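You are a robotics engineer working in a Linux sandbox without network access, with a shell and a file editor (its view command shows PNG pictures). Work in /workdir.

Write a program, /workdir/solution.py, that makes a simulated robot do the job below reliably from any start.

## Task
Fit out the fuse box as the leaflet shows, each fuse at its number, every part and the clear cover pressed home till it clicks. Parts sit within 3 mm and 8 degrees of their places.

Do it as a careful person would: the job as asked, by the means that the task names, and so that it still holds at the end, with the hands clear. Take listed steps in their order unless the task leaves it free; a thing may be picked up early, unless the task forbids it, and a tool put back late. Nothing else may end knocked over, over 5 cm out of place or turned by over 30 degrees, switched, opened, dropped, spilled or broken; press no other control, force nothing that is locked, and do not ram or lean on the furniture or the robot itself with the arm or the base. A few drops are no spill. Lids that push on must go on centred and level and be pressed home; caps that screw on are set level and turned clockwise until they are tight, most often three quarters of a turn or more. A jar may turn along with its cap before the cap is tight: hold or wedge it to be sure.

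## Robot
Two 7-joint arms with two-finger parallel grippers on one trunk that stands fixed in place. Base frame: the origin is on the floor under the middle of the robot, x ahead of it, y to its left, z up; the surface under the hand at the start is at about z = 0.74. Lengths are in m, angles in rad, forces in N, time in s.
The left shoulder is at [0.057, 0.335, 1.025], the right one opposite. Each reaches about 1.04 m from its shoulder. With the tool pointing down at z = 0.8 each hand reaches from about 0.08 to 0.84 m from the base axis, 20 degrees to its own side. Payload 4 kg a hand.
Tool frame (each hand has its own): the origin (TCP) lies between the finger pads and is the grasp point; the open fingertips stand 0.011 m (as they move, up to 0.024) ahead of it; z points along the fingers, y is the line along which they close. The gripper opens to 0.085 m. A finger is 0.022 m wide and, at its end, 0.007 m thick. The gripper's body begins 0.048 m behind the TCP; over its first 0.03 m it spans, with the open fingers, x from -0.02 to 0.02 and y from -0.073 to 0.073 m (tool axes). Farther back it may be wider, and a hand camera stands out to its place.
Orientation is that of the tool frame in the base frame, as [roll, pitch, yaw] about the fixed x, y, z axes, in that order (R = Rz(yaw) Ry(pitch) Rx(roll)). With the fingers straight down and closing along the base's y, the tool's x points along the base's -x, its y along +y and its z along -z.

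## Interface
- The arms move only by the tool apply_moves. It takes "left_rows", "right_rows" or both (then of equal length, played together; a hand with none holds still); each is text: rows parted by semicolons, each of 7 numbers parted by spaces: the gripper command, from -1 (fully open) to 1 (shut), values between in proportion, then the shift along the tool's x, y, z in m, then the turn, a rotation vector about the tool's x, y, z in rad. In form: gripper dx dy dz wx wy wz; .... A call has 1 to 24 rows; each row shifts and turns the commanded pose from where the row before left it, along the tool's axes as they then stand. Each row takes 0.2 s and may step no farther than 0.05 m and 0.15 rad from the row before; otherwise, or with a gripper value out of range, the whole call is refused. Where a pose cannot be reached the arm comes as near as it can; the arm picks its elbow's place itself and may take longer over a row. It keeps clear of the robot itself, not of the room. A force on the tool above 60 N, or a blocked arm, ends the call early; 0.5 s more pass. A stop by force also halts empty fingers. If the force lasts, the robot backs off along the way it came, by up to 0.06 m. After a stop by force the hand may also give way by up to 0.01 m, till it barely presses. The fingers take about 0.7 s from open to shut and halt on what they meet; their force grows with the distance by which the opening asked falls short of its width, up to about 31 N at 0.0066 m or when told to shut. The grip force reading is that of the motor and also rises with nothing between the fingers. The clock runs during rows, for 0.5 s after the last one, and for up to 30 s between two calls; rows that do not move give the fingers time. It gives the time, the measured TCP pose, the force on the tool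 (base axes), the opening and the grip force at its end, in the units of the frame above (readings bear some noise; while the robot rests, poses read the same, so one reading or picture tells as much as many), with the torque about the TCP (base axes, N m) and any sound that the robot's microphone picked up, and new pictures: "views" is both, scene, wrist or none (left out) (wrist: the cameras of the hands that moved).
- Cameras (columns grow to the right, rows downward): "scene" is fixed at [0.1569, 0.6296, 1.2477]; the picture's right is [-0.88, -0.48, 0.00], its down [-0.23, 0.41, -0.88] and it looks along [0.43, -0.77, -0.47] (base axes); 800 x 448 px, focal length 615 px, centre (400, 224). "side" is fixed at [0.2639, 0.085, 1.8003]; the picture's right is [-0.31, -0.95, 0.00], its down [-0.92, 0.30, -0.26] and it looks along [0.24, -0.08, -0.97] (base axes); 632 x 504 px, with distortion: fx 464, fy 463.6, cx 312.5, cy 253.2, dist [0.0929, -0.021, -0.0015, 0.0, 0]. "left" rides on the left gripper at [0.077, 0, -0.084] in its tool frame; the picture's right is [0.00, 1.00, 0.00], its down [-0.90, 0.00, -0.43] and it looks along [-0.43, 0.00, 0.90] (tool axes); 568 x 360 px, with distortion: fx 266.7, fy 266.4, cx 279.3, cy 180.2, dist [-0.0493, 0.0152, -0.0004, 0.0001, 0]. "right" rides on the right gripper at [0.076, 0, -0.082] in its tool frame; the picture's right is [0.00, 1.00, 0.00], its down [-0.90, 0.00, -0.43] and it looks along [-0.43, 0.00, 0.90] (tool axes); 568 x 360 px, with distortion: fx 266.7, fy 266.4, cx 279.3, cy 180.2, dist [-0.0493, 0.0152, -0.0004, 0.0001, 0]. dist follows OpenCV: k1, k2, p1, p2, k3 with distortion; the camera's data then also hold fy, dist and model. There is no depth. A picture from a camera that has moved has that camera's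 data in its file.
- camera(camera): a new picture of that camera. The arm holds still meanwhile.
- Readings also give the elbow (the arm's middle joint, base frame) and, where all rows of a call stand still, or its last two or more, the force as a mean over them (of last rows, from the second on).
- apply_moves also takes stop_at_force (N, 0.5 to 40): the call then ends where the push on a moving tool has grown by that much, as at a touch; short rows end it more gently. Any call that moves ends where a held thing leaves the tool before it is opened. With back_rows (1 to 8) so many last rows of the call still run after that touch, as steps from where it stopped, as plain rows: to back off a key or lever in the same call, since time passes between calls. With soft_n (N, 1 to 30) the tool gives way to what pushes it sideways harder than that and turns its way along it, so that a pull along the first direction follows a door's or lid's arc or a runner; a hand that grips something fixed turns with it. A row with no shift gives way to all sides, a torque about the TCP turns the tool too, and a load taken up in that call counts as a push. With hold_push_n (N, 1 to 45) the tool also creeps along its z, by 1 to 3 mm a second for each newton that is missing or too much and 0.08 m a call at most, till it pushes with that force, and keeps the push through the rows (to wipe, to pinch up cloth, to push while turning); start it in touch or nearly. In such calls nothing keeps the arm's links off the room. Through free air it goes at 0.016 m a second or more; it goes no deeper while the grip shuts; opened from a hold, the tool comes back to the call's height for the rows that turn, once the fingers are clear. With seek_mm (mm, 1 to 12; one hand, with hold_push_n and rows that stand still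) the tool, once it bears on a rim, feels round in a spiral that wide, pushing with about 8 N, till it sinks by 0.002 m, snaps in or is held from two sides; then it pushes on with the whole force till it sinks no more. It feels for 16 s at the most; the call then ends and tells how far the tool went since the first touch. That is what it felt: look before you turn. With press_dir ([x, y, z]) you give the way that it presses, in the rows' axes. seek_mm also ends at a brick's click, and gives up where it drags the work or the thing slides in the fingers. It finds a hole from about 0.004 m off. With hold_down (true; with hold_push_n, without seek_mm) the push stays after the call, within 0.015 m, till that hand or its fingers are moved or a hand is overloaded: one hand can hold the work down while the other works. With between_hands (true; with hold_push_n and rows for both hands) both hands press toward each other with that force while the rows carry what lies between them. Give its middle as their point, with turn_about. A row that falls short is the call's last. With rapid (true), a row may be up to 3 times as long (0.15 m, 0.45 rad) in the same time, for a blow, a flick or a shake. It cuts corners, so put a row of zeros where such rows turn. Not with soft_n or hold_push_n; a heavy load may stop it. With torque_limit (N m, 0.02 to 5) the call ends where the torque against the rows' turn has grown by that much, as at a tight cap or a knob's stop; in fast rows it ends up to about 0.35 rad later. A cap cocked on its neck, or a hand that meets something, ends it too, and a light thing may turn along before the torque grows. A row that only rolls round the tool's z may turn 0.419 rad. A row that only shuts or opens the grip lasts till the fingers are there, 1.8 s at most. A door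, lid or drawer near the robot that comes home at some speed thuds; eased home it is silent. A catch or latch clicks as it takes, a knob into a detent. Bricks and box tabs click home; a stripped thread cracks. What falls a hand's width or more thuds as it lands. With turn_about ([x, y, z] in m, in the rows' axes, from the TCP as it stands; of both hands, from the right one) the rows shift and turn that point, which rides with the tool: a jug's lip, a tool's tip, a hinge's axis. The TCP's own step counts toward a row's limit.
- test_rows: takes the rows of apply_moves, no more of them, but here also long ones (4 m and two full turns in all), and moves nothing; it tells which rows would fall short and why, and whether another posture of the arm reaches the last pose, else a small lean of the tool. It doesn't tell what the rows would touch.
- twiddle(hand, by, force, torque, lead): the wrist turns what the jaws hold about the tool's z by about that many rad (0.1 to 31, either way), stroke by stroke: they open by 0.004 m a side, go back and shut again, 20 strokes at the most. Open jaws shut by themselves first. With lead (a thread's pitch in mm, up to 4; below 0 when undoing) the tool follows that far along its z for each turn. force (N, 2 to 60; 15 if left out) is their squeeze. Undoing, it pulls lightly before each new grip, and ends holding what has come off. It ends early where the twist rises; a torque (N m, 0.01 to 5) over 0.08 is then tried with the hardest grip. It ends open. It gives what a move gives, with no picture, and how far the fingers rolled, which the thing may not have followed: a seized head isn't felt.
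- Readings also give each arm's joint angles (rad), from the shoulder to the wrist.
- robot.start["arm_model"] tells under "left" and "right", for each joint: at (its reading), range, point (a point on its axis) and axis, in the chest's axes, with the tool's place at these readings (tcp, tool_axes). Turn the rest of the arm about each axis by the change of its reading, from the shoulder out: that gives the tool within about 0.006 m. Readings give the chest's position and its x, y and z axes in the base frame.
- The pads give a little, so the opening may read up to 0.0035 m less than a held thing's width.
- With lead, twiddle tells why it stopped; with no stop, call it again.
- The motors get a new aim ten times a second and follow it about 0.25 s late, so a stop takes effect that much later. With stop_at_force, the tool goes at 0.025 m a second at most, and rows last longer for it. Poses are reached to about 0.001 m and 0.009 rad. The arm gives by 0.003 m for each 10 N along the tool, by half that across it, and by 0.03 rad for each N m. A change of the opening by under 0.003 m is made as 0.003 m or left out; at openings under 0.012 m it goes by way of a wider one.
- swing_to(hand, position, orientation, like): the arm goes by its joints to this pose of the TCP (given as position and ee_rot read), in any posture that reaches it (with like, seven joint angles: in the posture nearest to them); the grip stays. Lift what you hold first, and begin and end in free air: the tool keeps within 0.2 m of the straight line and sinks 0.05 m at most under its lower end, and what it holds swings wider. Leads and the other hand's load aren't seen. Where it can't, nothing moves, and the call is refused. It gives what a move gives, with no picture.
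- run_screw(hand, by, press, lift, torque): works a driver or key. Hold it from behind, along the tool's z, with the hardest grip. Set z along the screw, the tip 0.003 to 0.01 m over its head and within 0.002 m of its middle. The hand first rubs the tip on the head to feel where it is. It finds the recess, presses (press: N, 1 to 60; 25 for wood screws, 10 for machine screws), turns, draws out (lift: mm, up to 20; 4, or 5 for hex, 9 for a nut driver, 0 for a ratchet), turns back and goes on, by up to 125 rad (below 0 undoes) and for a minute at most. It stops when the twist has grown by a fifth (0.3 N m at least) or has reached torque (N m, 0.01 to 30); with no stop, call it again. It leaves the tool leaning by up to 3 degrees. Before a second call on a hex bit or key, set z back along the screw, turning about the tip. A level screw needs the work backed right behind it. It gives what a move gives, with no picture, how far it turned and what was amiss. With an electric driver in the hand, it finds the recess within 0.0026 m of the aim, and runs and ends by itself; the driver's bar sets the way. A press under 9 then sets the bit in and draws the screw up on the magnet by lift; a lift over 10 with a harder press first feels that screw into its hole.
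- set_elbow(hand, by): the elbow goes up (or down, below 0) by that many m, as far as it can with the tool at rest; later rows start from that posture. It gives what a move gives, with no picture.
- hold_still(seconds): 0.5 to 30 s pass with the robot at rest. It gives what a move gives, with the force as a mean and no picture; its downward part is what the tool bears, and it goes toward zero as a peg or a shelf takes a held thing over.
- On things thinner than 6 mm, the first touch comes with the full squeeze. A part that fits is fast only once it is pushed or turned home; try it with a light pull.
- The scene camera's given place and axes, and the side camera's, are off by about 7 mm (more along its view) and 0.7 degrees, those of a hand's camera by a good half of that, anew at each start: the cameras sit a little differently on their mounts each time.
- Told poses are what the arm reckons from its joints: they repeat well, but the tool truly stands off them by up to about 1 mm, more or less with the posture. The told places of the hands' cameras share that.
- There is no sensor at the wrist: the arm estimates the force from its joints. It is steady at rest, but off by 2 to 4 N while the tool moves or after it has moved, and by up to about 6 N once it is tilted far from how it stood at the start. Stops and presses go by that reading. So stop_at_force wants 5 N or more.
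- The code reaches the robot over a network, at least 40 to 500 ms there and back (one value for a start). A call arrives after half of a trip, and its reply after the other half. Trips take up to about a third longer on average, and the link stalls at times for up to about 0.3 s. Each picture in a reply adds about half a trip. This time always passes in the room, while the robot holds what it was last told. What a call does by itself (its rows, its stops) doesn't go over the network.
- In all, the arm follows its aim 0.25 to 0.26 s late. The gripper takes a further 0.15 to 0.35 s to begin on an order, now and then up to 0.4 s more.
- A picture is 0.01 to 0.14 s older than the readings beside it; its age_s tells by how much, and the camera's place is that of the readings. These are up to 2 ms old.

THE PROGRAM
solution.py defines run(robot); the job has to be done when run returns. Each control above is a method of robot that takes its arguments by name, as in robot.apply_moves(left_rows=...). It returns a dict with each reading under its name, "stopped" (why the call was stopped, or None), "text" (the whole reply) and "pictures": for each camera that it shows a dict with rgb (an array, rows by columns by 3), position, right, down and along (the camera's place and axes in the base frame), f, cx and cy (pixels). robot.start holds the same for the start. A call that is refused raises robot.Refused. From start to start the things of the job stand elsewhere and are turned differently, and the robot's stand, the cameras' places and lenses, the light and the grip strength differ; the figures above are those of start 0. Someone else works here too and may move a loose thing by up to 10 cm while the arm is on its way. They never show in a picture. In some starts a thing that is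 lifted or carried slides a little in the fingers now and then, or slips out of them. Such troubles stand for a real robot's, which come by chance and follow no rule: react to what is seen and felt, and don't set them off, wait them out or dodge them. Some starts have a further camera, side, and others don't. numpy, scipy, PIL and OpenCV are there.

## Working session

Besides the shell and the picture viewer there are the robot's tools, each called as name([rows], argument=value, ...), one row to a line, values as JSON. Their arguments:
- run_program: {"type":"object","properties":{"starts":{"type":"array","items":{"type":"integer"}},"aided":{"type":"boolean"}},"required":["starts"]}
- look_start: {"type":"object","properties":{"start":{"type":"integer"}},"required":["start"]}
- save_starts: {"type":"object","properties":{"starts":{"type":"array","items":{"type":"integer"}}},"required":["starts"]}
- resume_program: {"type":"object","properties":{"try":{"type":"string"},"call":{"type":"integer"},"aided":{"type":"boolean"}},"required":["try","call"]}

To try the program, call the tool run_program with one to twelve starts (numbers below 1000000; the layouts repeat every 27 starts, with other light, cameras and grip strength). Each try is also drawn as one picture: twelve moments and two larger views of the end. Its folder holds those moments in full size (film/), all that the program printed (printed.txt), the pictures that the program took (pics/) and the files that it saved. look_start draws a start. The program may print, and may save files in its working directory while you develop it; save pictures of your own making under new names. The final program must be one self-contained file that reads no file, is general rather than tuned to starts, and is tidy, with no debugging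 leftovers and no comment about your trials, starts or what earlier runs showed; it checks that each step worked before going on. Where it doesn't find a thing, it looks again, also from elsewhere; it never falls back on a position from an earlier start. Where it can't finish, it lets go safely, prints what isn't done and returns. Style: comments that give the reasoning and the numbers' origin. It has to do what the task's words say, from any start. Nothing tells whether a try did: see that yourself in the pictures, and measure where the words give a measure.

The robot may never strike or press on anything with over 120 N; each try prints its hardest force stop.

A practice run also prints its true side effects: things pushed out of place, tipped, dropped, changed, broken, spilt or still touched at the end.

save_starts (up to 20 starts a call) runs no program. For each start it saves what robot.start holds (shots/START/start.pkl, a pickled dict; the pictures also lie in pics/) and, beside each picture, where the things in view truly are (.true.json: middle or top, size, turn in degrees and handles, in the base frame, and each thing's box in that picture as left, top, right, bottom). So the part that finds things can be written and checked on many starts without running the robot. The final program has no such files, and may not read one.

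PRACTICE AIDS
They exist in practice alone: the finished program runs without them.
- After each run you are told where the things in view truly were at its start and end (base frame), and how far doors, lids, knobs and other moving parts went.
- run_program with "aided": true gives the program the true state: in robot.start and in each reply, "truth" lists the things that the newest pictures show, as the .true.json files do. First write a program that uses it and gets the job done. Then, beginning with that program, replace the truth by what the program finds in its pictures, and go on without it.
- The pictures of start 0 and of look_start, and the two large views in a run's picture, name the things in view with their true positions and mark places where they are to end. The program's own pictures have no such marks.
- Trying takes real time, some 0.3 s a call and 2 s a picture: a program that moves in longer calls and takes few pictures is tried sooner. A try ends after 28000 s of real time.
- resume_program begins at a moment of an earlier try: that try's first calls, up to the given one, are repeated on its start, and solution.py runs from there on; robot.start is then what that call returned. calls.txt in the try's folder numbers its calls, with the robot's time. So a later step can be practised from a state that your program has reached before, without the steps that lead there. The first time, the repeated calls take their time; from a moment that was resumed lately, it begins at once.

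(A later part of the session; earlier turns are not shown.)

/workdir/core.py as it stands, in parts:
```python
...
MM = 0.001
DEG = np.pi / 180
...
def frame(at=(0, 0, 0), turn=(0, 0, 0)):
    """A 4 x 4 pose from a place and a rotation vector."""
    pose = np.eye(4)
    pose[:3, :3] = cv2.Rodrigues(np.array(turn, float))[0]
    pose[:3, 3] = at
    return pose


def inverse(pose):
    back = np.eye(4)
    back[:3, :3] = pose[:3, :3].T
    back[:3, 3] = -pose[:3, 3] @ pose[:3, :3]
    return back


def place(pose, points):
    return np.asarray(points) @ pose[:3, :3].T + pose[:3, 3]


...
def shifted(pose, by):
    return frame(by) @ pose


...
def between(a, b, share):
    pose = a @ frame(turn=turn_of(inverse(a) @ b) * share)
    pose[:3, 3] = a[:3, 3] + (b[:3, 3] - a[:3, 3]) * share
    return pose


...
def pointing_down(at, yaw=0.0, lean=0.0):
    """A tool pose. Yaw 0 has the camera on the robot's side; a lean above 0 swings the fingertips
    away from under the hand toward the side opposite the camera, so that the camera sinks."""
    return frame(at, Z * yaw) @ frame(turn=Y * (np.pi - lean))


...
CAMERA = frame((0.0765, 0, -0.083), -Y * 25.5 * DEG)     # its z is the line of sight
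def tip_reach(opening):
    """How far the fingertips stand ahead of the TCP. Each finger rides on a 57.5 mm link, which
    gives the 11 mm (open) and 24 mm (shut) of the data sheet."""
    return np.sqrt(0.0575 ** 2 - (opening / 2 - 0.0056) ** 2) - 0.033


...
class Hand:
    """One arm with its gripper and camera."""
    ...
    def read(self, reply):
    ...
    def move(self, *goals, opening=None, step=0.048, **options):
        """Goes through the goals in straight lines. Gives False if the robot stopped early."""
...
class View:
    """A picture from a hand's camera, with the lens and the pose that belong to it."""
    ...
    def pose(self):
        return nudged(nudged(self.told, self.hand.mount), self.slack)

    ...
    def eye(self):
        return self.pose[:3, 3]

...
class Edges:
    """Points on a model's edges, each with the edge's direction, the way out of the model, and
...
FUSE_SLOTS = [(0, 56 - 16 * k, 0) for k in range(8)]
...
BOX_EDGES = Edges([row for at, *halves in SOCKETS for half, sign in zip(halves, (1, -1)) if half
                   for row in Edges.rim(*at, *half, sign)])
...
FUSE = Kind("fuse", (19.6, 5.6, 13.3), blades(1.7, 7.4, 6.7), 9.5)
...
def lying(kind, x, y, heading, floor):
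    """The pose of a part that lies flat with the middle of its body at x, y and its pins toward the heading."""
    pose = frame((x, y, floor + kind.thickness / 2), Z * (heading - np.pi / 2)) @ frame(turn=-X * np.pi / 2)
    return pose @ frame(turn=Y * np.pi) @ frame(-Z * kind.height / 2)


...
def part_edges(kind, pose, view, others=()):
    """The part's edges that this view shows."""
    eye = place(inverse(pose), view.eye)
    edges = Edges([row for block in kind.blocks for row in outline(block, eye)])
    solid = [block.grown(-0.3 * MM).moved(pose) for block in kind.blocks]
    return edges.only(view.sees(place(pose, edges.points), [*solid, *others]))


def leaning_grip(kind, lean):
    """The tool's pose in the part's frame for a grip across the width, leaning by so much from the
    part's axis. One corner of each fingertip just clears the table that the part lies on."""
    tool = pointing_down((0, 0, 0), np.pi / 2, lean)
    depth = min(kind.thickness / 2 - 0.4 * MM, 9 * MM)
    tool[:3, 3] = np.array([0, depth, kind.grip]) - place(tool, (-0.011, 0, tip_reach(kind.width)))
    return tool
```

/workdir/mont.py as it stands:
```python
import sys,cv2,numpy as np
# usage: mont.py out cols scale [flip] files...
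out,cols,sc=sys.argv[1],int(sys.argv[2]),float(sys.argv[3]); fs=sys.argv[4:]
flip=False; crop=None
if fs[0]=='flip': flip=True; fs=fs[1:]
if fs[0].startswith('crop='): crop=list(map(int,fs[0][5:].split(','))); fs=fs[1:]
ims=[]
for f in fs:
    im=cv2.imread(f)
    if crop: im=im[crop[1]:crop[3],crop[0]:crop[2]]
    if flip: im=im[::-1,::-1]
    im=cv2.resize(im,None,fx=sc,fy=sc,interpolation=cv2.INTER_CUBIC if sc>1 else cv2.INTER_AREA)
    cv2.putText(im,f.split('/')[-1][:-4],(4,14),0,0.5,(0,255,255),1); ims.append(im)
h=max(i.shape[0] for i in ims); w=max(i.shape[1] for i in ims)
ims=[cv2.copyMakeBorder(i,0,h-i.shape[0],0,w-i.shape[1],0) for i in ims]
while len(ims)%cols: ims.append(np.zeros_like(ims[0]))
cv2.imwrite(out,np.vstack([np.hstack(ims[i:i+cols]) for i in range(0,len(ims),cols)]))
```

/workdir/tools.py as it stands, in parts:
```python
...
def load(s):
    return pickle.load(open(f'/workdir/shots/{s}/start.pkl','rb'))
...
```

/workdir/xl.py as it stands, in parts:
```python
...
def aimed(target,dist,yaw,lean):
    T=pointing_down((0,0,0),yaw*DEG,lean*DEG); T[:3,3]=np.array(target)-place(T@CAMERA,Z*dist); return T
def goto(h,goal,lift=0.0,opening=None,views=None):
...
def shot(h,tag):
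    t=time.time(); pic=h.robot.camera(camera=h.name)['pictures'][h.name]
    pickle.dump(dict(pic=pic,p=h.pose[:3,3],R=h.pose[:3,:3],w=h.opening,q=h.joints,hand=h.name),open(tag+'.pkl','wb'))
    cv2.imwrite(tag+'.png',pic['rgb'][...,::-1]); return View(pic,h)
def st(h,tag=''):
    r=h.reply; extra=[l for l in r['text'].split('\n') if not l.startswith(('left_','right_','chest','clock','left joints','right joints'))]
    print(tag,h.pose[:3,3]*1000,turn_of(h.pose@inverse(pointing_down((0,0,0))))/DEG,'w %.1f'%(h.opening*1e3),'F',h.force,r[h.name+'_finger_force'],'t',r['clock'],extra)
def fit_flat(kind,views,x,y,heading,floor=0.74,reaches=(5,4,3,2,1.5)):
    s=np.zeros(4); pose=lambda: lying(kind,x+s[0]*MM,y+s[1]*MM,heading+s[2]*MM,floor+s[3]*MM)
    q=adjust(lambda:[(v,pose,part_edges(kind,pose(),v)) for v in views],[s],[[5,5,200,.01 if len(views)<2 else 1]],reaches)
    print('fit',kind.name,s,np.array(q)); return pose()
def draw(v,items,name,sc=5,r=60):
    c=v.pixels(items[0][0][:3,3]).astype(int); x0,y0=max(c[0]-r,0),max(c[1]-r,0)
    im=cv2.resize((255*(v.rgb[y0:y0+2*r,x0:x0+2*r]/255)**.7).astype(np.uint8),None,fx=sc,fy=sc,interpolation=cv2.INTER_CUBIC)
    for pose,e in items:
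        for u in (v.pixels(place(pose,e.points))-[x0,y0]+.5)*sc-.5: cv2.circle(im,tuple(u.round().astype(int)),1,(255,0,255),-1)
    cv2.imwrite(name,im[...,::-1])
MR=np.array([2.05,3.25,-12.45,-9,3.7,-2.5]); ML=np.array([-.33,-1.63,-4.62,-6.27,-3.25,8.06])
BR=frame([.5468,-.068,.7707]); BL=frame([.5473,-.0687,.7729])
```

```bash
cd /workdir && cat > solution.py <<'EOF'
import sys; sys.path.insert(0,'/workdir')
from xl import *
def run(robot):
    L=Hand(robot,'left'); R=Hand(robot,'right'); L.mount=ML; R.mount=MR
    P=lying(FUSE,.4729,.1066,117.5*DEG,.742)
    c=place(P,(0,0,.0066))
    g=pointing_down((c[0],c[1],.743+tip_reach(.0196)),(117.5-180)*DEG)
    goto(L,shifted(g,Z*.05),opening=.04)
    L.move(g,step=.015); st(L,'down')
    L.move(opening=0.0); st(L,'shut')
    L.move(shifted(g,Z*.04),step=.02); st(L,'up'); shot(L,'l_hold')
    g2=pointing_down((.42,0.0,g[2,3]+.0005),(90-180)*DEG)
    L.move(shifted(g2,Z*.04)); L.move(g2,step=.015); st(L,'laid')
    L.move(opening=.035); st(L,'open')
    L.move(shifted(g2,Z*.08),step=.03)
    goto(L,aimed((.42,0,.745),.15,-180,40),0.0)
    v=shot(L,'l_stage')
    P=fit_flat(FUSE,[v],.42,0,90*DEG,.742); print(P)
    P=lying(FUSE,.42,0,90*DEG,.74)
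    T=P@leaning_grip(FUSE,30*DEG)
    goto(R,shifted(T@frame(-Z*.04),Z*.03),opening=.04); v=shot(R,'r_stage')
    P=fit_flat(FUSE,[v],.42,0,90*DEG,.74); print(P)
    T=P@leaning_grip(FUSE,30*DEG)
    R.move(shifted(T,Z*.015),step=.02); st(R,'above')
    R.move(shifted(T,Z*-.004),step=.005,stop_at_force=5); st(R,'touch'); print(T[:3,3]*1000)
    shot(L,'l_touch'); shot(R,'r_touch')
    R.move(T); st(R,'at')
    R.move(opening=0.0); st(R,'shut'); shot(L,'l_shut'); shot(R,'r_shut')
    R.move(shifted(T,Z*.06),step=.02); st(R,'up'); shot(R,'r_up')
    S=BR@frame(np.array(FUSE_SLOTS[4])*MM)
    goto(L,aimed(S[:3,3],.13,-150,30),0.04)
    goto(R,shifted(S@leaning_grip(FUSE,30*DEG),Z*.012),0.03); st(R,'hover')
    shot(R,'r_hover'); shot(L,'l_hover')
EOF
```

```text
(no output)
```

run_program(starts=[0])

```text
start 0: the program crashed; ended at 33 s after 15 calls; force stops 0; side effects: none; picture: runs/009_start0/film.png
truly, at the start (base frame, m): green thirty amp fuse middle [0.756, 0.234, 0.743], turned 56.0 degrees; blue fifteen amp fuse middle [0.583, 0.177, 0.743], turned 93.0 degrees; red ten amp fuse middle [0.741, 0.06, 0.743], turned 106.0 degrees; orange five amp fuse middle [0.42, 0.156, 0.743], turned -147.0 degrees; yellow twenty amp fuse middle [0.471, 0.11, 0.743], turned 118.0 degrees; red ten amp fuse middle [0.677, 0.249, 0.743], turned -59.0 degrees; purple three amp fuse middle [0.72, 0.149, 0.743], turned -118.0 degrees; blue fifteen amp fuse middle [0.7, 0.206, 0.743], turned 154.0 degrees; black relay middle [0.464, -0.447, 0.747], turned 179.0 degrees; white relay middle [0.721, -0.059, 0.747], turned -70.0 degrees; white relay middle [0.604, -0.62, 0.747], turned 140.0 degrees; black relay middle [0.808, -0.41, 0.747], turned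 4.0 degrees; round flasher middle [0.424, -0.183, 0.754], turned -113.0 degrees; brown diode middle [0.658, -0.603, 0.745], turned -16.0 degrees; blue igniter middle [0.699, -0.345, 0.752], turned 26.0 degrees; clear fuse cover middle [0.824, 0.155, 0.753], turned 166.0 degrees
truly, at the end (base frame, m): green thirty amp fuse middle [0.756, 0.234, 0.743], turned 56.0 degrees; blue fifteen amp fuse middle [0.583, 0.177, 0.743], turned 93.0 degrees; red ten amp fuse middle [0.741, 0.06, 0.743], turned 106.0 degrees; orange five amp fuse middle [0.42, 0.156, 0.743], turned -147.0 degrees; yellow twenty amp fuse middle [0.419, 0.004, 0.743], turned 90.0 degrees; red ten amp fuse middle [0.677, 0.249, 0.743], turned -59.0 degrees; purple three amp fuse middle [0.72, 0.149, 0.743], turned -118.0 degrees; blue fifteen amp fuse middle [0.7, 0.206, 0.743], turned 154.0 degrees; black relay middle [0.464, -0.447, 0.747], turned 179.0 degrees; white relay middle [0.721, -0.059, 0.747], turned -70.0 degrees; white relay middle [0.604, -0.62, 0.747], turned 140.0 degrees; black relay middle [0.808, -0.41, 0.747], turned 4.0 degrees; round flasher middle [0.424, -0.183, 0.754], turned -113.0 degrees; brown diode middle [0.658, -0.603, 0.745], turned -16.0 degrees; blue igniter middle [0.699, -0.345, 0.752], turned 26.0 degrees; clear fuse cover middle [0.824, 0.155, 0.753], turned 166.0 degrees
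left goto [472.88 106.64 817.35] err 0.6 mm 5 mrad dq 0.23 sim 9.5 real 9.4
down [472.8 107.8 767.5] [  0.13  -0.08 -62.2 ] w 39.9 F [ 0.1 -1.6  1.4] 0.0 t 11.0 []
shut [473.  107.  767.7] [  0.13  -0.08 -62.2 ] w 19.5 F [-0.3 -0.5  2. ] 30.8 t 12.4 []
up [473.  107.  807.1] [  0.12  -0.22 -62.6 ] w 19.5 F [0.3 0.8 1.2] 30.9 t 13.5 []
laid [419.1  -0.3 767.8] [  0.16   0.02 -89.99] w 19.5 F [0.  1.3 0. ] 31.0 t 16.9 []
open [419.2  -0.3 768. ] [  0.16   0.02 -89.99] w 34.7 F [-0.1  1.4  0.2] 0.0 t 18.3 []
left goto [444.54   0.   792.8 ] err 0.9 mm 7 mrad dq 0.31 sim 3.8 real 2.8
fit fuse [ 1.75 -0.45 19.62 -0.  ] [0.38]
[[-1.   -0.    0.02  0.42]
 [-0.02  0.   -1.    0.01]
 [-0.   -1.   -0.    0.74]
 [ 0.    0.    0.    1.  ]]
right goto [420.   -53.08 812.1 ] err 18.9 mm 37 mrad dq 1.67 sim 32.9 real 7.6
ight_wrist_force: [22.1, -2.5, -16.0]
right_torque: [0.06, 0.5, -0.53]
right_gripper_width: 0.0446
right_finger_force: 11.4
right_joint angles: [-0.726, 1.471, -1.196, 2.084, 0.885, 0.225, 0.853]
right_elbow: [0.3657, -0.615, 1.073]
right joints allow a turn about the tool's z of: [5.934, -2.618]
chest position: [-0.0, 0.0001, 1.0247]
chest axes: [[1.0, 0.0, 0.0], [0.0, 1.0, 0.0], [0.0, 0.0, 1.0]]
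Traceback (most recent call last):
  File "solution.py", line 21, in run
    goto(R,shifted(T@frame(-Z*.04),Z*.03),opening=.04); v=shot(R,'r_stage')
    ~~~~^^^^^^^^^^^^^^^^^^^^^^^^^^^^^^^^^^^^^^^^^^^^^^
  File "/workdir/xl.py", line 18, in goto
    if d[0]>0.004 or d[1]>0.03: print(h.reply['text'][-400:]); h.swing(goal,q)
                                                               ~~~~~~~^^^^^^^^
  File "/workdir/core.py", line 241, in swing
    self.read(self.robot.swing_to(hand=self.name, position=goal[:3, 3].tolist(), orientation=angles.tolist(),
              ~~~~~~~~~~~~~~~~~~~^^^^^^^^^^^^^^^^^^^^^^^^^^^^^^^^^^^^^^^^^^^^^^^^^^^^^^^^^^^^^^^^^^^^^^^^^^^^
Refused: it found no way there; nothing moved
```

```bash
cd /workdir && python - <<'EOF'
s=open('solution.py').read()
s=s.replace("aimed((.42,0,.745),.15,-180,40)","aimed((.42,0,.745),.24,-90,25)").replace("aimed(S[:3,3],.13,-150,30)","aimed(S[:3,3],.22,-60,25)")
open('solution.py','w').write(s)
EOF
python -c "
from xl import *
for a in [aimed((.42,0,.745),.24,-90,25),aimed((.547,-.076,.771),.22,-60,25)]: print(a[:3,3],(a@CAMERA)[:3,3],a[:3,2])
"
```

```text
[0.42 0.08 0.85] [0.42 0.19 0.9 ] [ 0.   -0.42 -0.91]
[ 0.51 -0.02  0.87] [0.46 0.07 0.91] [ 0.21 -0.37 -0.91]
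```

run_program(starts=[0])

```text
start 0: the program ran to its end; ended at 52 s after 30 calls; force stops 2, the hardest at 70 N; side effects: fb fuse4 is still touched; picture: runs/010_start0/film.png
truly, at the start (base frame, m): green thirty amp fuse middle [0.756, 0.234, 0.743], turned 56.0 degrees; blue fifteen amp fuse middle [0.583, 0.177, 0.743], turned 93.0 degrees; red ten amp fuse middle [0.741, 0.06, 0.743], turned 106.0 degrees; orange five amp fuse middle [0.42, 0.156, 0.743], turned -147.0 degrees; yellow twenty amp fuse middle [0.471, 0.11, 0.743], turned 118.0 degrees; red ten amp fuse middle [0.677, 0.249, 0.743], turned -59.0 degrees; purple three amp fuse middle [0.72, 0.149, 0.743], turned -118.0 degrees; blue fifteen amp fuse middle [0.7, 0.206, 0.743], turned 154.0 degrees; black relay middle [0.464, -0.447, 0.747], turned 179.0 degrees; white relay middle [0.721, -0.059, 0.747], turned -70.0 degrees; white relay middle [0.604, -0.62, 0.747], turned 140.0 degrees; black relay middle [0.808, -0.41, 0.747], turned 4.0 degrees; round flasher middle [0.424, -0.183, 0.754], turned -113.0 degrees; brown diode middle [0.658, -0.603, 0.745], turned -16.0 degrees; blue igniter middle [0.699, -0.345, 0.752], turned 26.0 degrees; clear fuse cover middle [0.824, 0.155, 0.753], turned 166.0 degrees
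truly, at the end (base frame, m): green thirty amp fuse middle [0.756, 0.234, 0.743], turned 56.0 degrees; blue fifteen amp fuse middle [0.583, 0.177, 0.743], turned 93.0 degrees; red ten amp fuse middle [0.741, 0.06, 0.743], turned 106.0 degrees; orange five amp fuse middle [0.42, 0.156, 0.743], turned -147.0 degrees; yellow twenty amp fuse middle [0.548, -0.082, 0.788], turned -87.0 degrees; red ten amp fuse middle [0.677, 0.249, 0.743], turned -59.0 degrees; purple three amp fuse middle [0.72, 0.149, 0.743], turned -118.0 degrees; blue fifteen amp fuse middle [0.7, 0.206, 0.743], turned 154.0 degrees; black relay middle [0.464, -0.447, 0.747], turned 179.0 degrees; white relay middle [0.721, -0.059, 0.747], turned -70.0 degrees; white relay middle [0.604, -0.62, 0.747], turned 140.0 degrees; black relay middle [0.808, -0.41, 0.747], turned 4.0 degrees; round flasher middle [0.424, -0.183, 0.754], turned -113.0 degrees; brown diode middle [0.658, -0.603, 0.745], turned -16.0 degrees; blue igniter middle [0.699, -0.345, 0.752], turned 26.0 degrees; clear fuse cover middle [0.824, 0.155, 0.753], turned 166.0 degrees
left goto [472.88 106.64 817.35] err 1.1 mm 2 mrad dq 0.24 sim 9.5 real 10.3
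down [472.1 106.8 767. ] [ -0.08   0.05 -62.49] w 39.9 F [ 0.6 -2.   1.8] 0.1 t 11.0 []
shut [471.9 106.4 768. ] [ -0.02   0.15 -62.49] w 19.5 F [ 0.  -0.7  2.3] 30.8 t 12.4 []
up [473.2 106.6 807.8] [ -0.02   0.15 -62.49] w 19.5 F [0.3 0.8 1. ] 30.9 t 13.5 []
laid [419.7  -0.4 768. ] [ -0.25   0.07 -89.82] w 19.5 F [ 0.4  1.5 -0.2] 30.2 t 16.9 []
open [420.1  -0.6 767.9] [ -0.25   0.07 -89.82] w 35.6 F [ 1.   1.  -0.3] 0.1 t 18.3 []
left goto [420.    80.78 854.77] err 0.4 mm 4 mrad dq 0.28 sim 2.6 real 2.0
fit fuse [  0.53   1.2  -13.78  -0.  ] [0.84]
[[-1.    0.   -0.01  0.42]
 [ 0.01  0.   -1.    0.01]
 [-0.   -1.   -0.    0.74]
 [ 0.    0.    0.    1.  ]]
right goto [420.   -53.08 812.1 ] err 163.4 mm 755 mrad dq 1.3 sim 28.1 real 5.5
elbow: [0.3882, -0.471, 1.247]
right joints allow a turn about the tool's z of: [6.283, -2.618]
chest position: [-0.0001, 0.0001, 1.0247]
chest axes: [[1.0, 0.0, 0.0], [0.0, 1.0, 0.0], [0.0, 0.0, 1.0]]
stops so far: 1, the hardest at 60 N
stopped in row 20 (right hand): the force on the tool passed its limit at 60 N (the readings are from after the stop); the commanded pose is now the measured one
fit fuse [0. 0. 0. 0.] [0.]
[[-1.    0.    0.    0.42]
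 [-0.    0.   -1.    0.01]
 [-0.   -1.   -0.    0.74]
 [ 0.    0.    0.    1.  ]]
above [420.2 -17.3 775.8] [ 47.5   46.7  -81.46] w 40.3 F [-0.1  1.6 -2.1] 0.0 t 33.5 ['stops so far: 2, the hardest at 70 N']
touch [420.  -18.7 760.7] [ 47.28  47.14 -80.85] w 40.3 F [-1.8  2.6 -0.3] 0.1 t 35.4 ['stops so far: 2, the hardest at 70 N', "stopped in row 4 (right hand): the force on the tool changed by as much as was asked; the commanded pose now lies on the row's line, as far along as the tool got"]
[420.   -18.43 762.1 ]
at [420.1 -18.7 762.1] [ 46.23  46.43 -80.75] w 40.3 F [-1.7  2.1 -1.9] 0.0 t 37.1 ['stops so far: 2, the hardest at 70 N']
shut [420.2 -18.8 762.2] [ 46.3   46.46 -80.79] w 19.5 F [-1.7  2.1 -1.9] 30.9 t 38.8 ['stops so far: 2, the hardest at 70 N']
up [418.9 -17.3 822.5] [ 46.47  46.37 -81.18] w 19.5 F [-1.3  2.5 -2.5] 30.9 t 40.9 ['stops so far: 2, the hardest at 70 N']
left goto [514.13 -19.41 867.74] err 0.7 mm 4 mrad dq 0.05 sim 21.6 real 3.3
right goto [546.8  -95.3  807.78] err 1.5 mm 6 mrad dq 0.57 sim 10.5 real 13.4
hover [548.  -94.4 807.4] [ 23.74 -23.79  87.89] w 19.5 F [-1.   1.4 -1.2] 30.9 t 51.4 ['stops so far: 2, the hardest at 70 N']
```

```bash
cd /workdir && cat runs/010_start0/calls.txt | cut -c1-150; python mont.py tmp/a.png 3 1 runs/010_start0/{l_hold,l_stage,l_touch,r_touch,l_shut,r_shut,r_up,r_hover,l_hover}.png
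```

```text
1 5.9 s apply_moves
2 9.5 s apply_moves
3 11.0 s apply_moves
4 12.4 s apply_moves
5 13.5 s apply_moves
6 13.8 s camera
7 15.5 s apply_moves
8 16.9 s apply_moves
9 18.3 s apply_moves
10 19.7 s apply_moves
11 22.3 s apply_moves
12 22.5 s camera
13 28.1 s apply_moves
14 30.6 s swing_to
15 30.8 s camera
16 33.5 s apply_moves
17 35.4 s apply_moves
18 35.6 s camera
19 36.0 s camera
20 37.1 s apply_moves
21 38.8 s apply_moves
22 39.0 s camera
23 39.4 s camera
24 40.9 s apply_moves
25 41.2 s camera
26 43.9 s apply_moves
27 49.5 s apply_moves
28 51.4 s apply_moves
29 51.7 s camera
30 52.1 s camera
```

View /workdir/tmp/a.png

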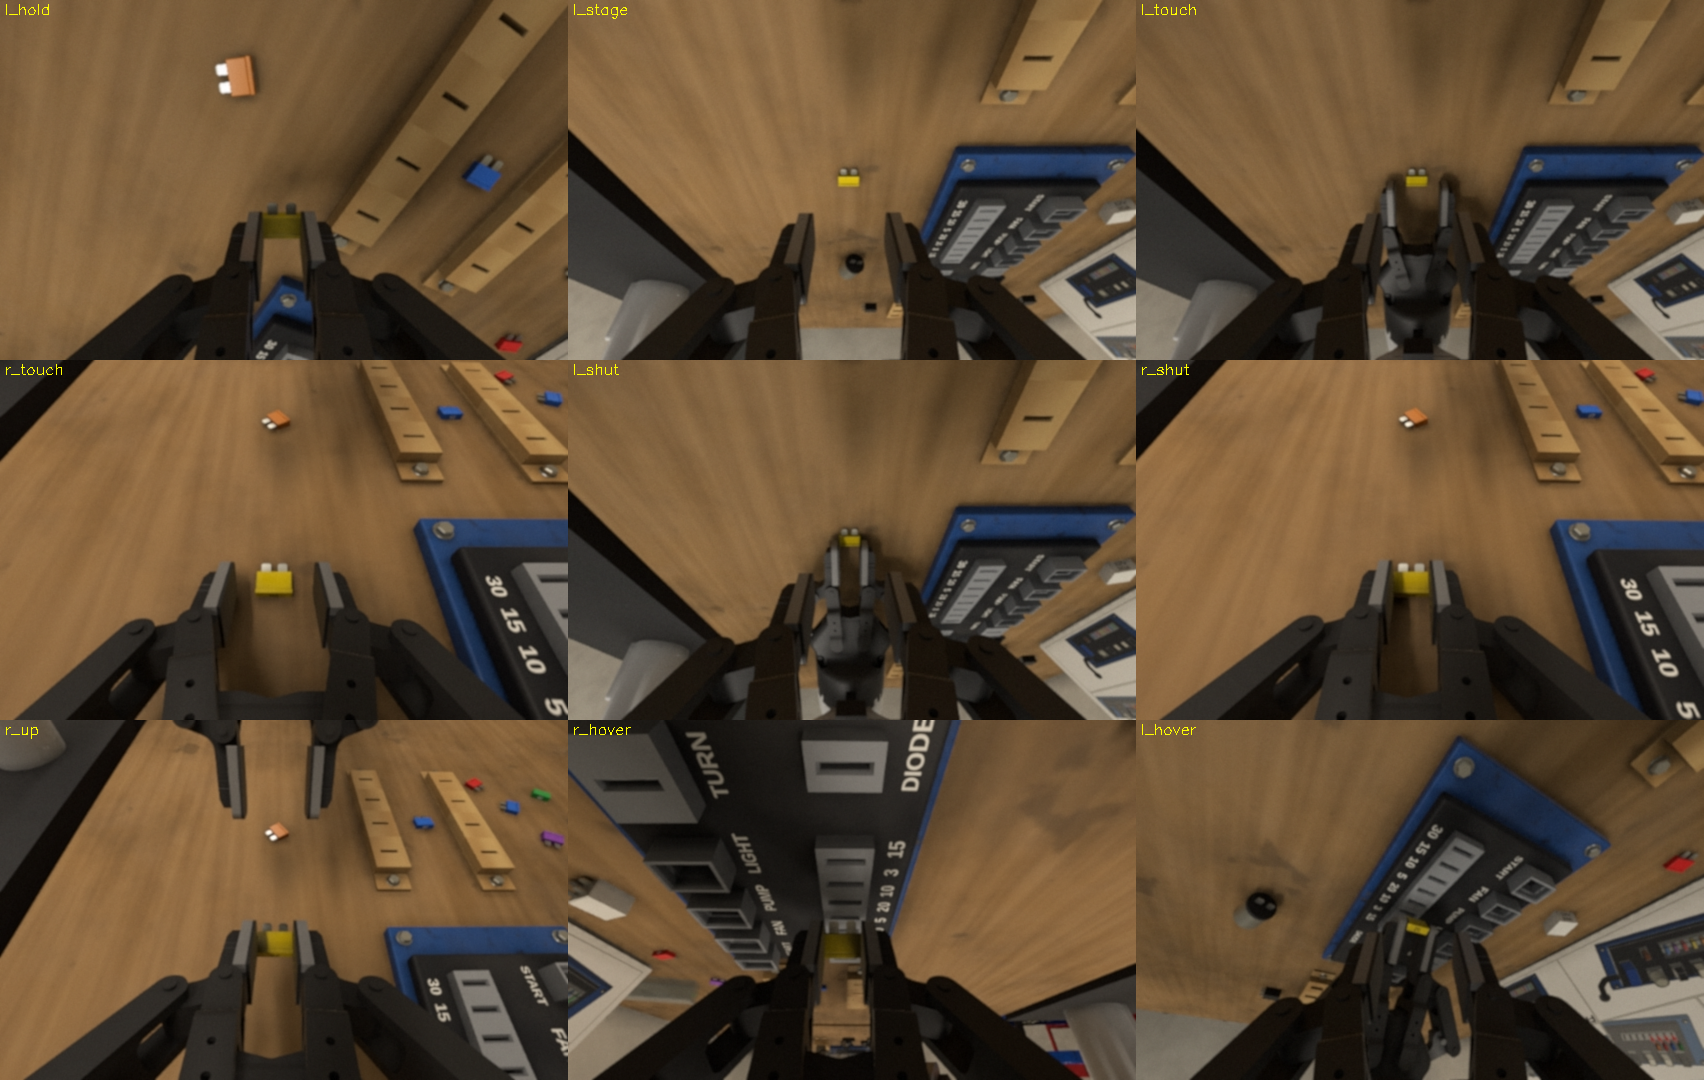

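View /workdir/runs/010_start0/film.png

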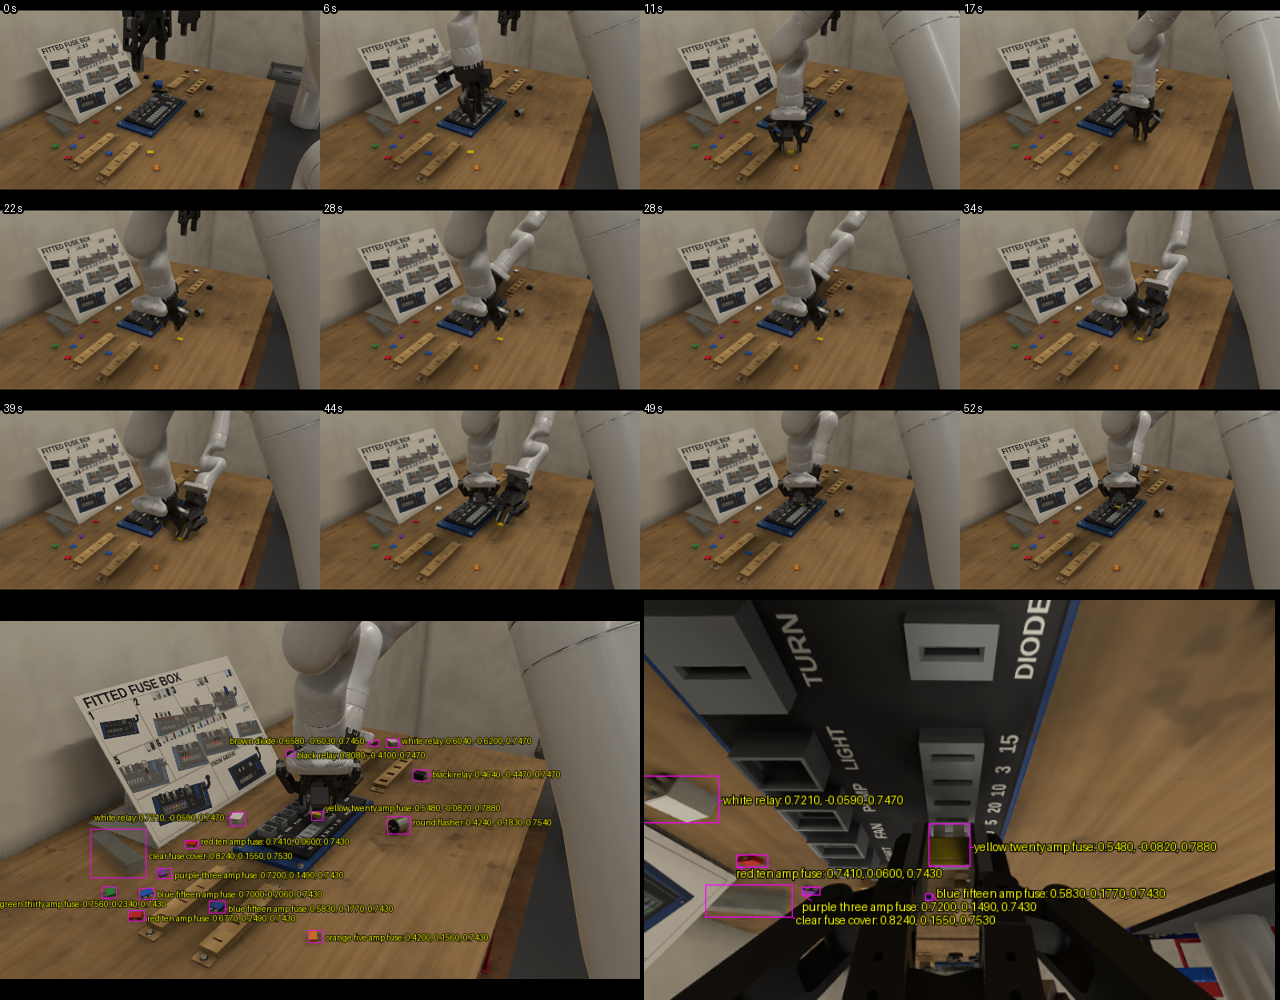

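```bash
cd /workdir && cat >> xl.py <<'EOF'
class H: pass
def mk(f,mount):
    d=pickle.load(open(f,'rb')); h=H(); h.mount=mount; h.pose=np.eye(4); h.pose[:3,:3]=d['R']; h.pose[:3,3]=d['p']; h.opening=d['w']; return View(d['pic'],h)
def hands(robot,s=0):
    s0=pickle.load(open(f'/workdir/shots/{s}/start.pkl','rb'))
    r=robot.hold_still(seconds=.5)
    robot.start={**s0,**r}
    L=Hand(robot,'left'); R=Hand(robot,'right'); L.mount=ML; R.mount=MR
    for h in (L,R): h.asked=0 if r[h.name+'_finger_force']>10 else h.opening
    return L,R
EOF
cat > t2.py <<'EOF'
from xl import *
D='runs/010_start0/'
G=inverse(leaning_grip(FUSE,30*DEG))
ims=[]
for n in ['r_touch','r_shut','r_up','r_hover']:
    v=mk(D+n+'.pkl',MR); P=v.tool@G
    draw(v,[(P,part_edges(FUSE,P,v))]+([(BR,BOX_EDGES)] if n=='r_hover' else []),'tmp/b.png',sc=6,r=45); ims.append(cv2.imread('tmp/b.png'))
vr=v
v=mk(D+'l_hover.pkl',ML); draw(v,[(shifted(P,BL[:3,3]-BR[:3,3]),part_edges(FUSE,P,v)),(BL,BOX_EDGES)],'tmp/b.png',sc=6,r=45); ims.append(cv2.imread('tmp/b.png'))
v=mk(D+'l_hold.pkl',ML); P=v.tool@frame((0,0,.02)); draw(v,[(P,Edges([]))],'tmp/b.png',sc=6,r=45); ims.append(cv2.imread('tmp/b.png'))
cv2.imwrite('tmp/a.png',np.vstack([np.hstack(ims[:3]),np.hstack(ims[3:])]))
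EOF
python t2.py
```

```text
(no output)
```

View /workdir/tmp/a.png

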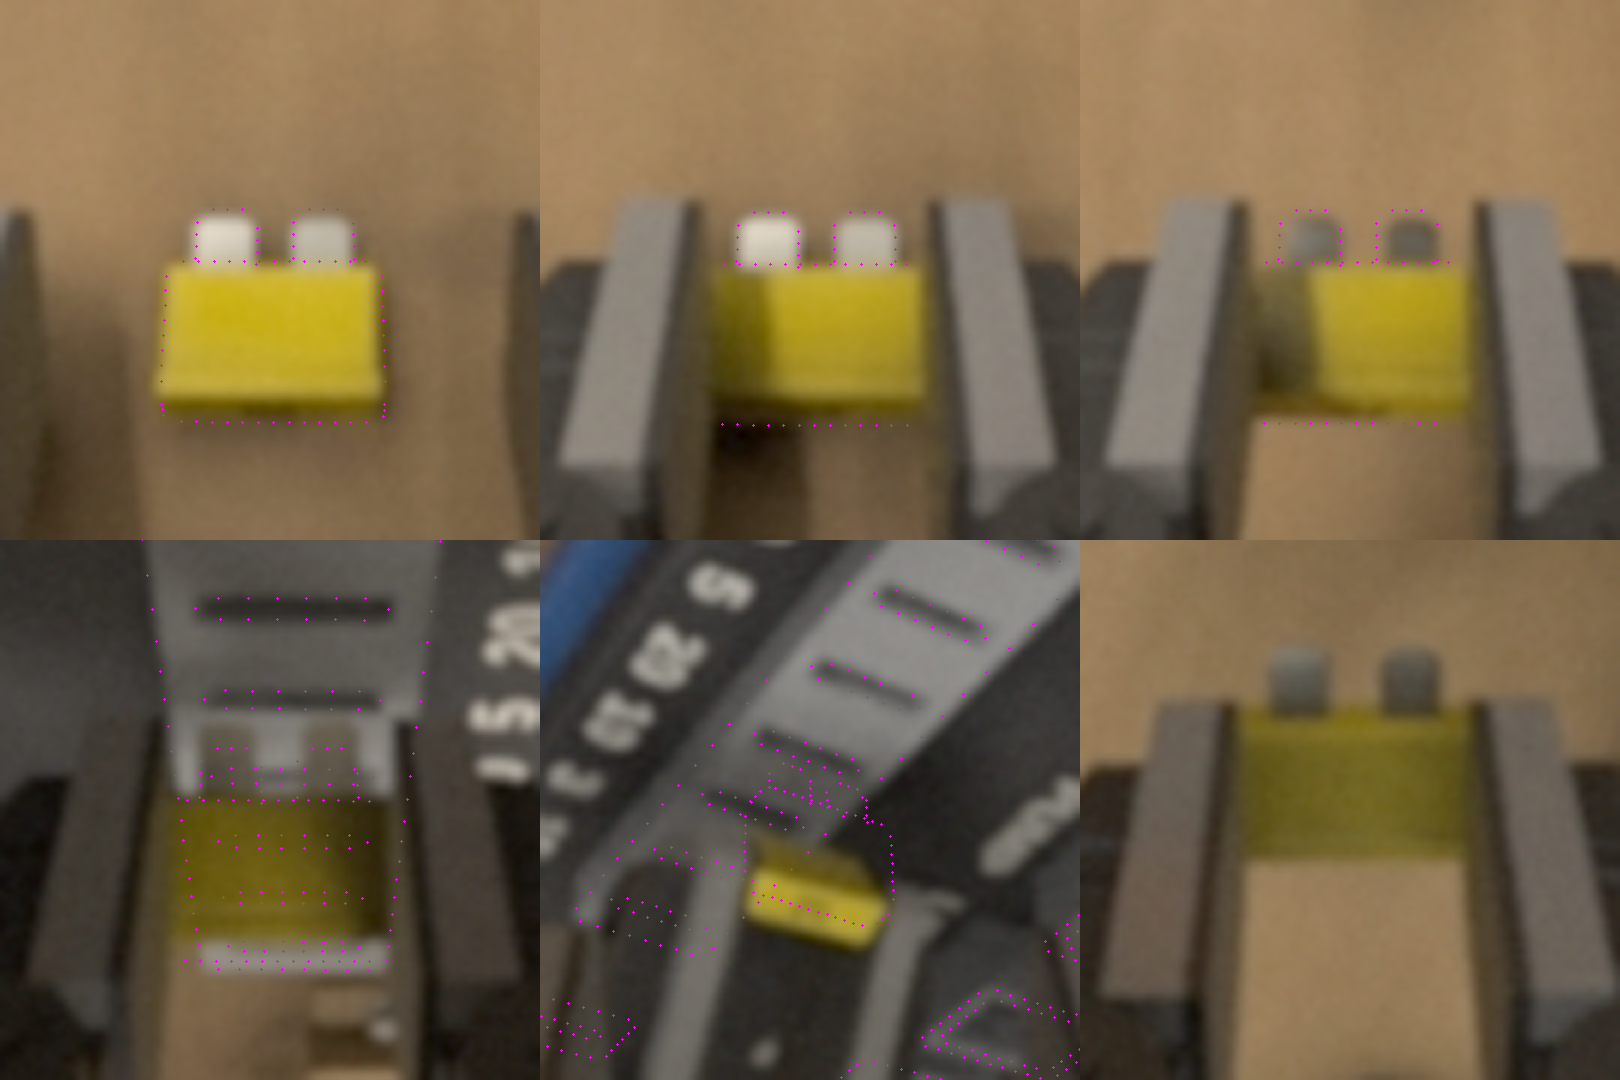

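```bash
cd /workdir && cat > solution.py <<'EOF'
import sys; sys.path.insert(0,'/workdir')
from xl import *
def run(robot):
    L,R=hands(robot)
    L.move(shifted(L.pose,(0,.15,.1)))
    S=BR@frame(np.array(FUSE_SLOTS[4])*MM)
    a=R.pose; b=shifted(S@leaning_grip(FUSE,30*DEG),Z*.04)
    shot(R,'r0')
    for k in (1,2,3,4):
        goto(R,between(a,b,k/4) if k==4 else shifted(between(a@frame(turn=Z*0),a,0),(b[:3,3]-a[:3,3])*k/4)@frame(turn=Z*k*40*DEG)); st(R,'way'); shot(R,f'r{k}')
    R.move(shifted(b,-Z*.028),step=.015); shot(R,'r5')
    goto(L,aimed(S[:3,3],.22,-60,25),0.04)
    shot(L,'l5')
EOF
```

```text
(no output)
```

resume_program(try="010_start0", call=25)

```text
start 0: the program ran to its end; ended at 66 s after 16 calls; force stops 2, the hardest at 70 N; side effects: none; picture: runs/011_start0/film.png
truly, at the start (base frame, m): green thirty amp fuse middle [0.756, 0.234, 0.743], turned 56.0 degrees; blue fifteen amp fuse middle [0.583, 0.177, 0.743], turned 93.0 degrees; red ten amp fuse middle [0.741, 0.06, 0.743], turned 106.0 degrees; orange five amp fuse middle [0.42, 0.156, 0.743], turned -147.0 degrees; yellow twenty amp fuse middle [0.471, 0.11, 0.743], turned 118.0 degrees; red ten amp fuse middle [0.677, 0.249, 0.743], turned -59.0 degrees; purple three amp fuse middle [0.72, 0.149, 0.743], turned -118.0 degrees; blue fifteen amp fuse middle [0.7, 0.206, 0.743], turned 154.0 degrees; black relay middle [0.464, -0.447, 0.747], turned 179.0 degrees; white relay middle [0.721, -0.059, 0.747], turned -70.0 degrees; white relay middle [0.604, -0.62, 0.747], turned 140.0 degrees; black relay middle [0.808, -0.41, 0.747], turned 4.0 degrees; round flasher middle [0.424, -0.183, 0.754], turned -113.0 degrees; brown diode middle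 [0.658, -0.603, 0.745], turned -16.0 degrees; blue igniter middle [0.699, -0.345, 0.752], turned 26.0 degrees; clear fuse cover middle [0.824, 0.155, 0.753], turned 166.0 degrees
truly, at the end (base frame, m): green thirty amp fuse middle [0.756, 0.234, 0.743], turned 56.0 degrees; blue fifteen amp fuse middle [0.583, 0.177, 0.743], turned 93.0 degrees; red ten amp fuse middle [0.741, 0.06, 0.743], turned 106.0 degrees; orange five amp fuse middle [0.42, 0.156, 0.743], turned -147.0 degrees; yellow twenty amp fuse middle [0.703, -0.143, 0.743], turned -137.0 degrees; red ten amp fuse middle [0.677, 0.249, 0.743], turned -59.0 degrees; purple three amp fuse middle [0.72, 0.149, 0.743], turned -118.0 degrees; blue fifteen amp fuse middle [0.7, 0.206, 0.743], turned 154.0 degrees; black relay middle [0.464, -0.447, 0.747], turned 179.0 degrees; white relay middle [0.721, -0.059, 0.747], turned -70.0 degrees; white relay middle [0.604, -0.62, 0.747], turned 140.0 degrees; black relay middle [0.808, -0.41, 0.747], turned 4.0 degrees; round flasher middle [0.424, -0.183, 0.754], turned -113.0 degrees; brown diode middle [0.658, -0.603, 0.745], turned -16.0 degrees; blue igniter middle [0.699, -0.345, 0.752], turned 26.0 degrees; clear fuse cover middle [0.824, 0.155, 0.753], turned 166.0 degrees
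right goto [451.02 -36.87 825.52] err 1.2 mm 4 mrad dq 0.02 sim 4.7 real 3.7
way [452.2 -37.  825.3] [  31.15   66.65 -115.91] w 19.5 F [-1.2  2.  -2. ] 30.7 t 47.3 ['stops so far: 2, the hardest at 70 N']
right goto [482.95 -56.35 828.94] err 1.1 mm 9 mrad dq 0.19 sim 2.8 real 3.5
way [482.  -56.4 829.4] [   7.88   84.71 -148.54] w 19.5 F [-1.5  2.9 -2.6] 30.7 t 50.1 ['stops so far: 2, the hardest at 70 N']
right goto [514.88 -75.82 832.36] err 0.6 mm 7 mrad dq 0.01 sim 2.8 real 4.4
way [514.8 -75.6 831.8] [ 20.39 -76.   131.83] w 19.5 F [-0.7  3.1 -1.9] 30.5 t 52.9 ['stops so far: 2, the hardest at 70 N']
right goto [546.8  -95.3  835.78] err 46.7 mm 134 mrad dq 0.97 sim 4.5 real 6.6
 [-0.403, 1.014, -0.993, 1.662, 0.674, 0.648, -2.276]
right_elbow: [0.3832, -0.477, 1.2509]
right joints allow a turn about the tool's z of: [2.094, -5.76]
chest position: [-0.0, 0.0001, 1.0247]
chest axes: [[1.0, 0.0, 0.0], [0.0, 1.0, 0.0], [0.0, 0.0, 1.0]]
stops so far: 2, the hardest at 70 N
stopped in row 17 (right hand): the held thing left the tool; the commanded pose is now the measured one
way [547.  -95.5 835.6] [ 23.58 -23.3   87.75] w 0.0 F [-1.  1. -2.] 21.2 t 61.3 ['stops so far: 2, the hardest at 70 N']
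left goto [514.13 -19.41 867.74] err 0.8 mm 2 mrad dq 0.04 sim 21.8 real 3.0
```

```bash
cd /workdir && cat runs/011_start0/calls.txt | tail -20; python mont.py tmp/a.png 3 4 crop=215,175,345,275 runs/011_start0/r{0,1,2,3,4,5}.png
```

```text
22 39.0 s camera
23 39.4 s camera
24 40.9 s apply_moves
25 41.2 s camera
26 42.6 s hold_still
27 44.2 s apply_moves
28 44.5 s camera
29 47.3 s apply_moves
30 47.5 s camera
31 50.1 s apply_moves
32 50.3 s camera
33 52.9 s apply_moves
34 53.1 s camera
35 57.4 s apply_moves
36 61.3 s swing_to
37 61.5 s camera
38 62.9 s apply_moves
39 63.1 s camera
40 66.0 s apply_moves
41 66.2 s camera
```

View /workdir/tmp/a.png

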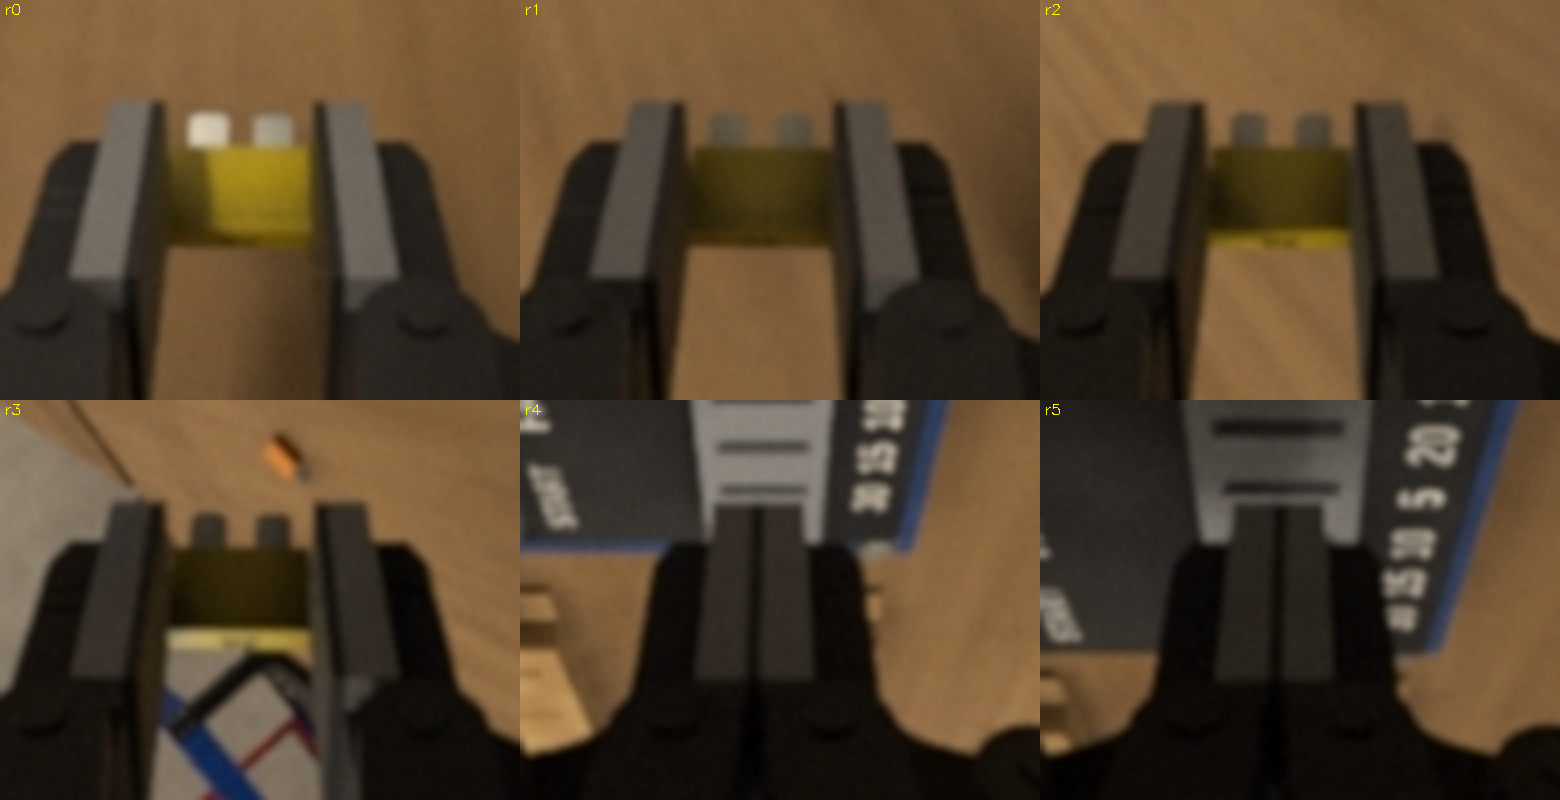

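```bash
cd /workdir && cat >> xl.py <<'EOF'
def tru(h,name,tag='',r=None):
    r=r or h.robot.camera(camera=h.name)
    for t in r.get('truth',[]):
        if name in t['name']:
            print(tag,'t',r.get('clock'),'in tool',place(inverse(h.pose),t['centre'])*1000,'world',t['centre'],'yaw',t['yaw'],'tilt',t.get('tilt'),'w %.1f'%(h.opening*1e3))
EOF
cat > solution.py <<'EOF'
import sys; sys.path.insert(0,'/workdir')
from xl import *
def run(robot):
    L,R=hands(robot)
    L.move(shifted(L.pose,(0,.15,.1)))
    S=BR@frame(np.array(FUSE_SLOTS[4])*MM)
    tru(R,'yellow','0')
    R.read(robot.hold_still(seconds=10)); tru(R,'yellow','held')
    a=R.pose; b=shifted(S@leaning_grip(FUSE,30*DEG),Z*.04)
    up=pointing_down((.45,-.08,.84),-90*DEG,0)
    R.move(up); tru(R,'yellow','up')
    for k in range(4):
        R.move(R.pose@frame(turn=Z*45*DEG)); tru(R,'yellow','roll'); print(R.reply['stopped'])
    R.move(b); tru(R,'yellow','b'); print(R.reply['stopped'])
    R.move(shifted(b,-Z*.028),step=.015); tru(R,'yellow','low'); shot(R,'r5')
EOF
```

```text
(no output)
```

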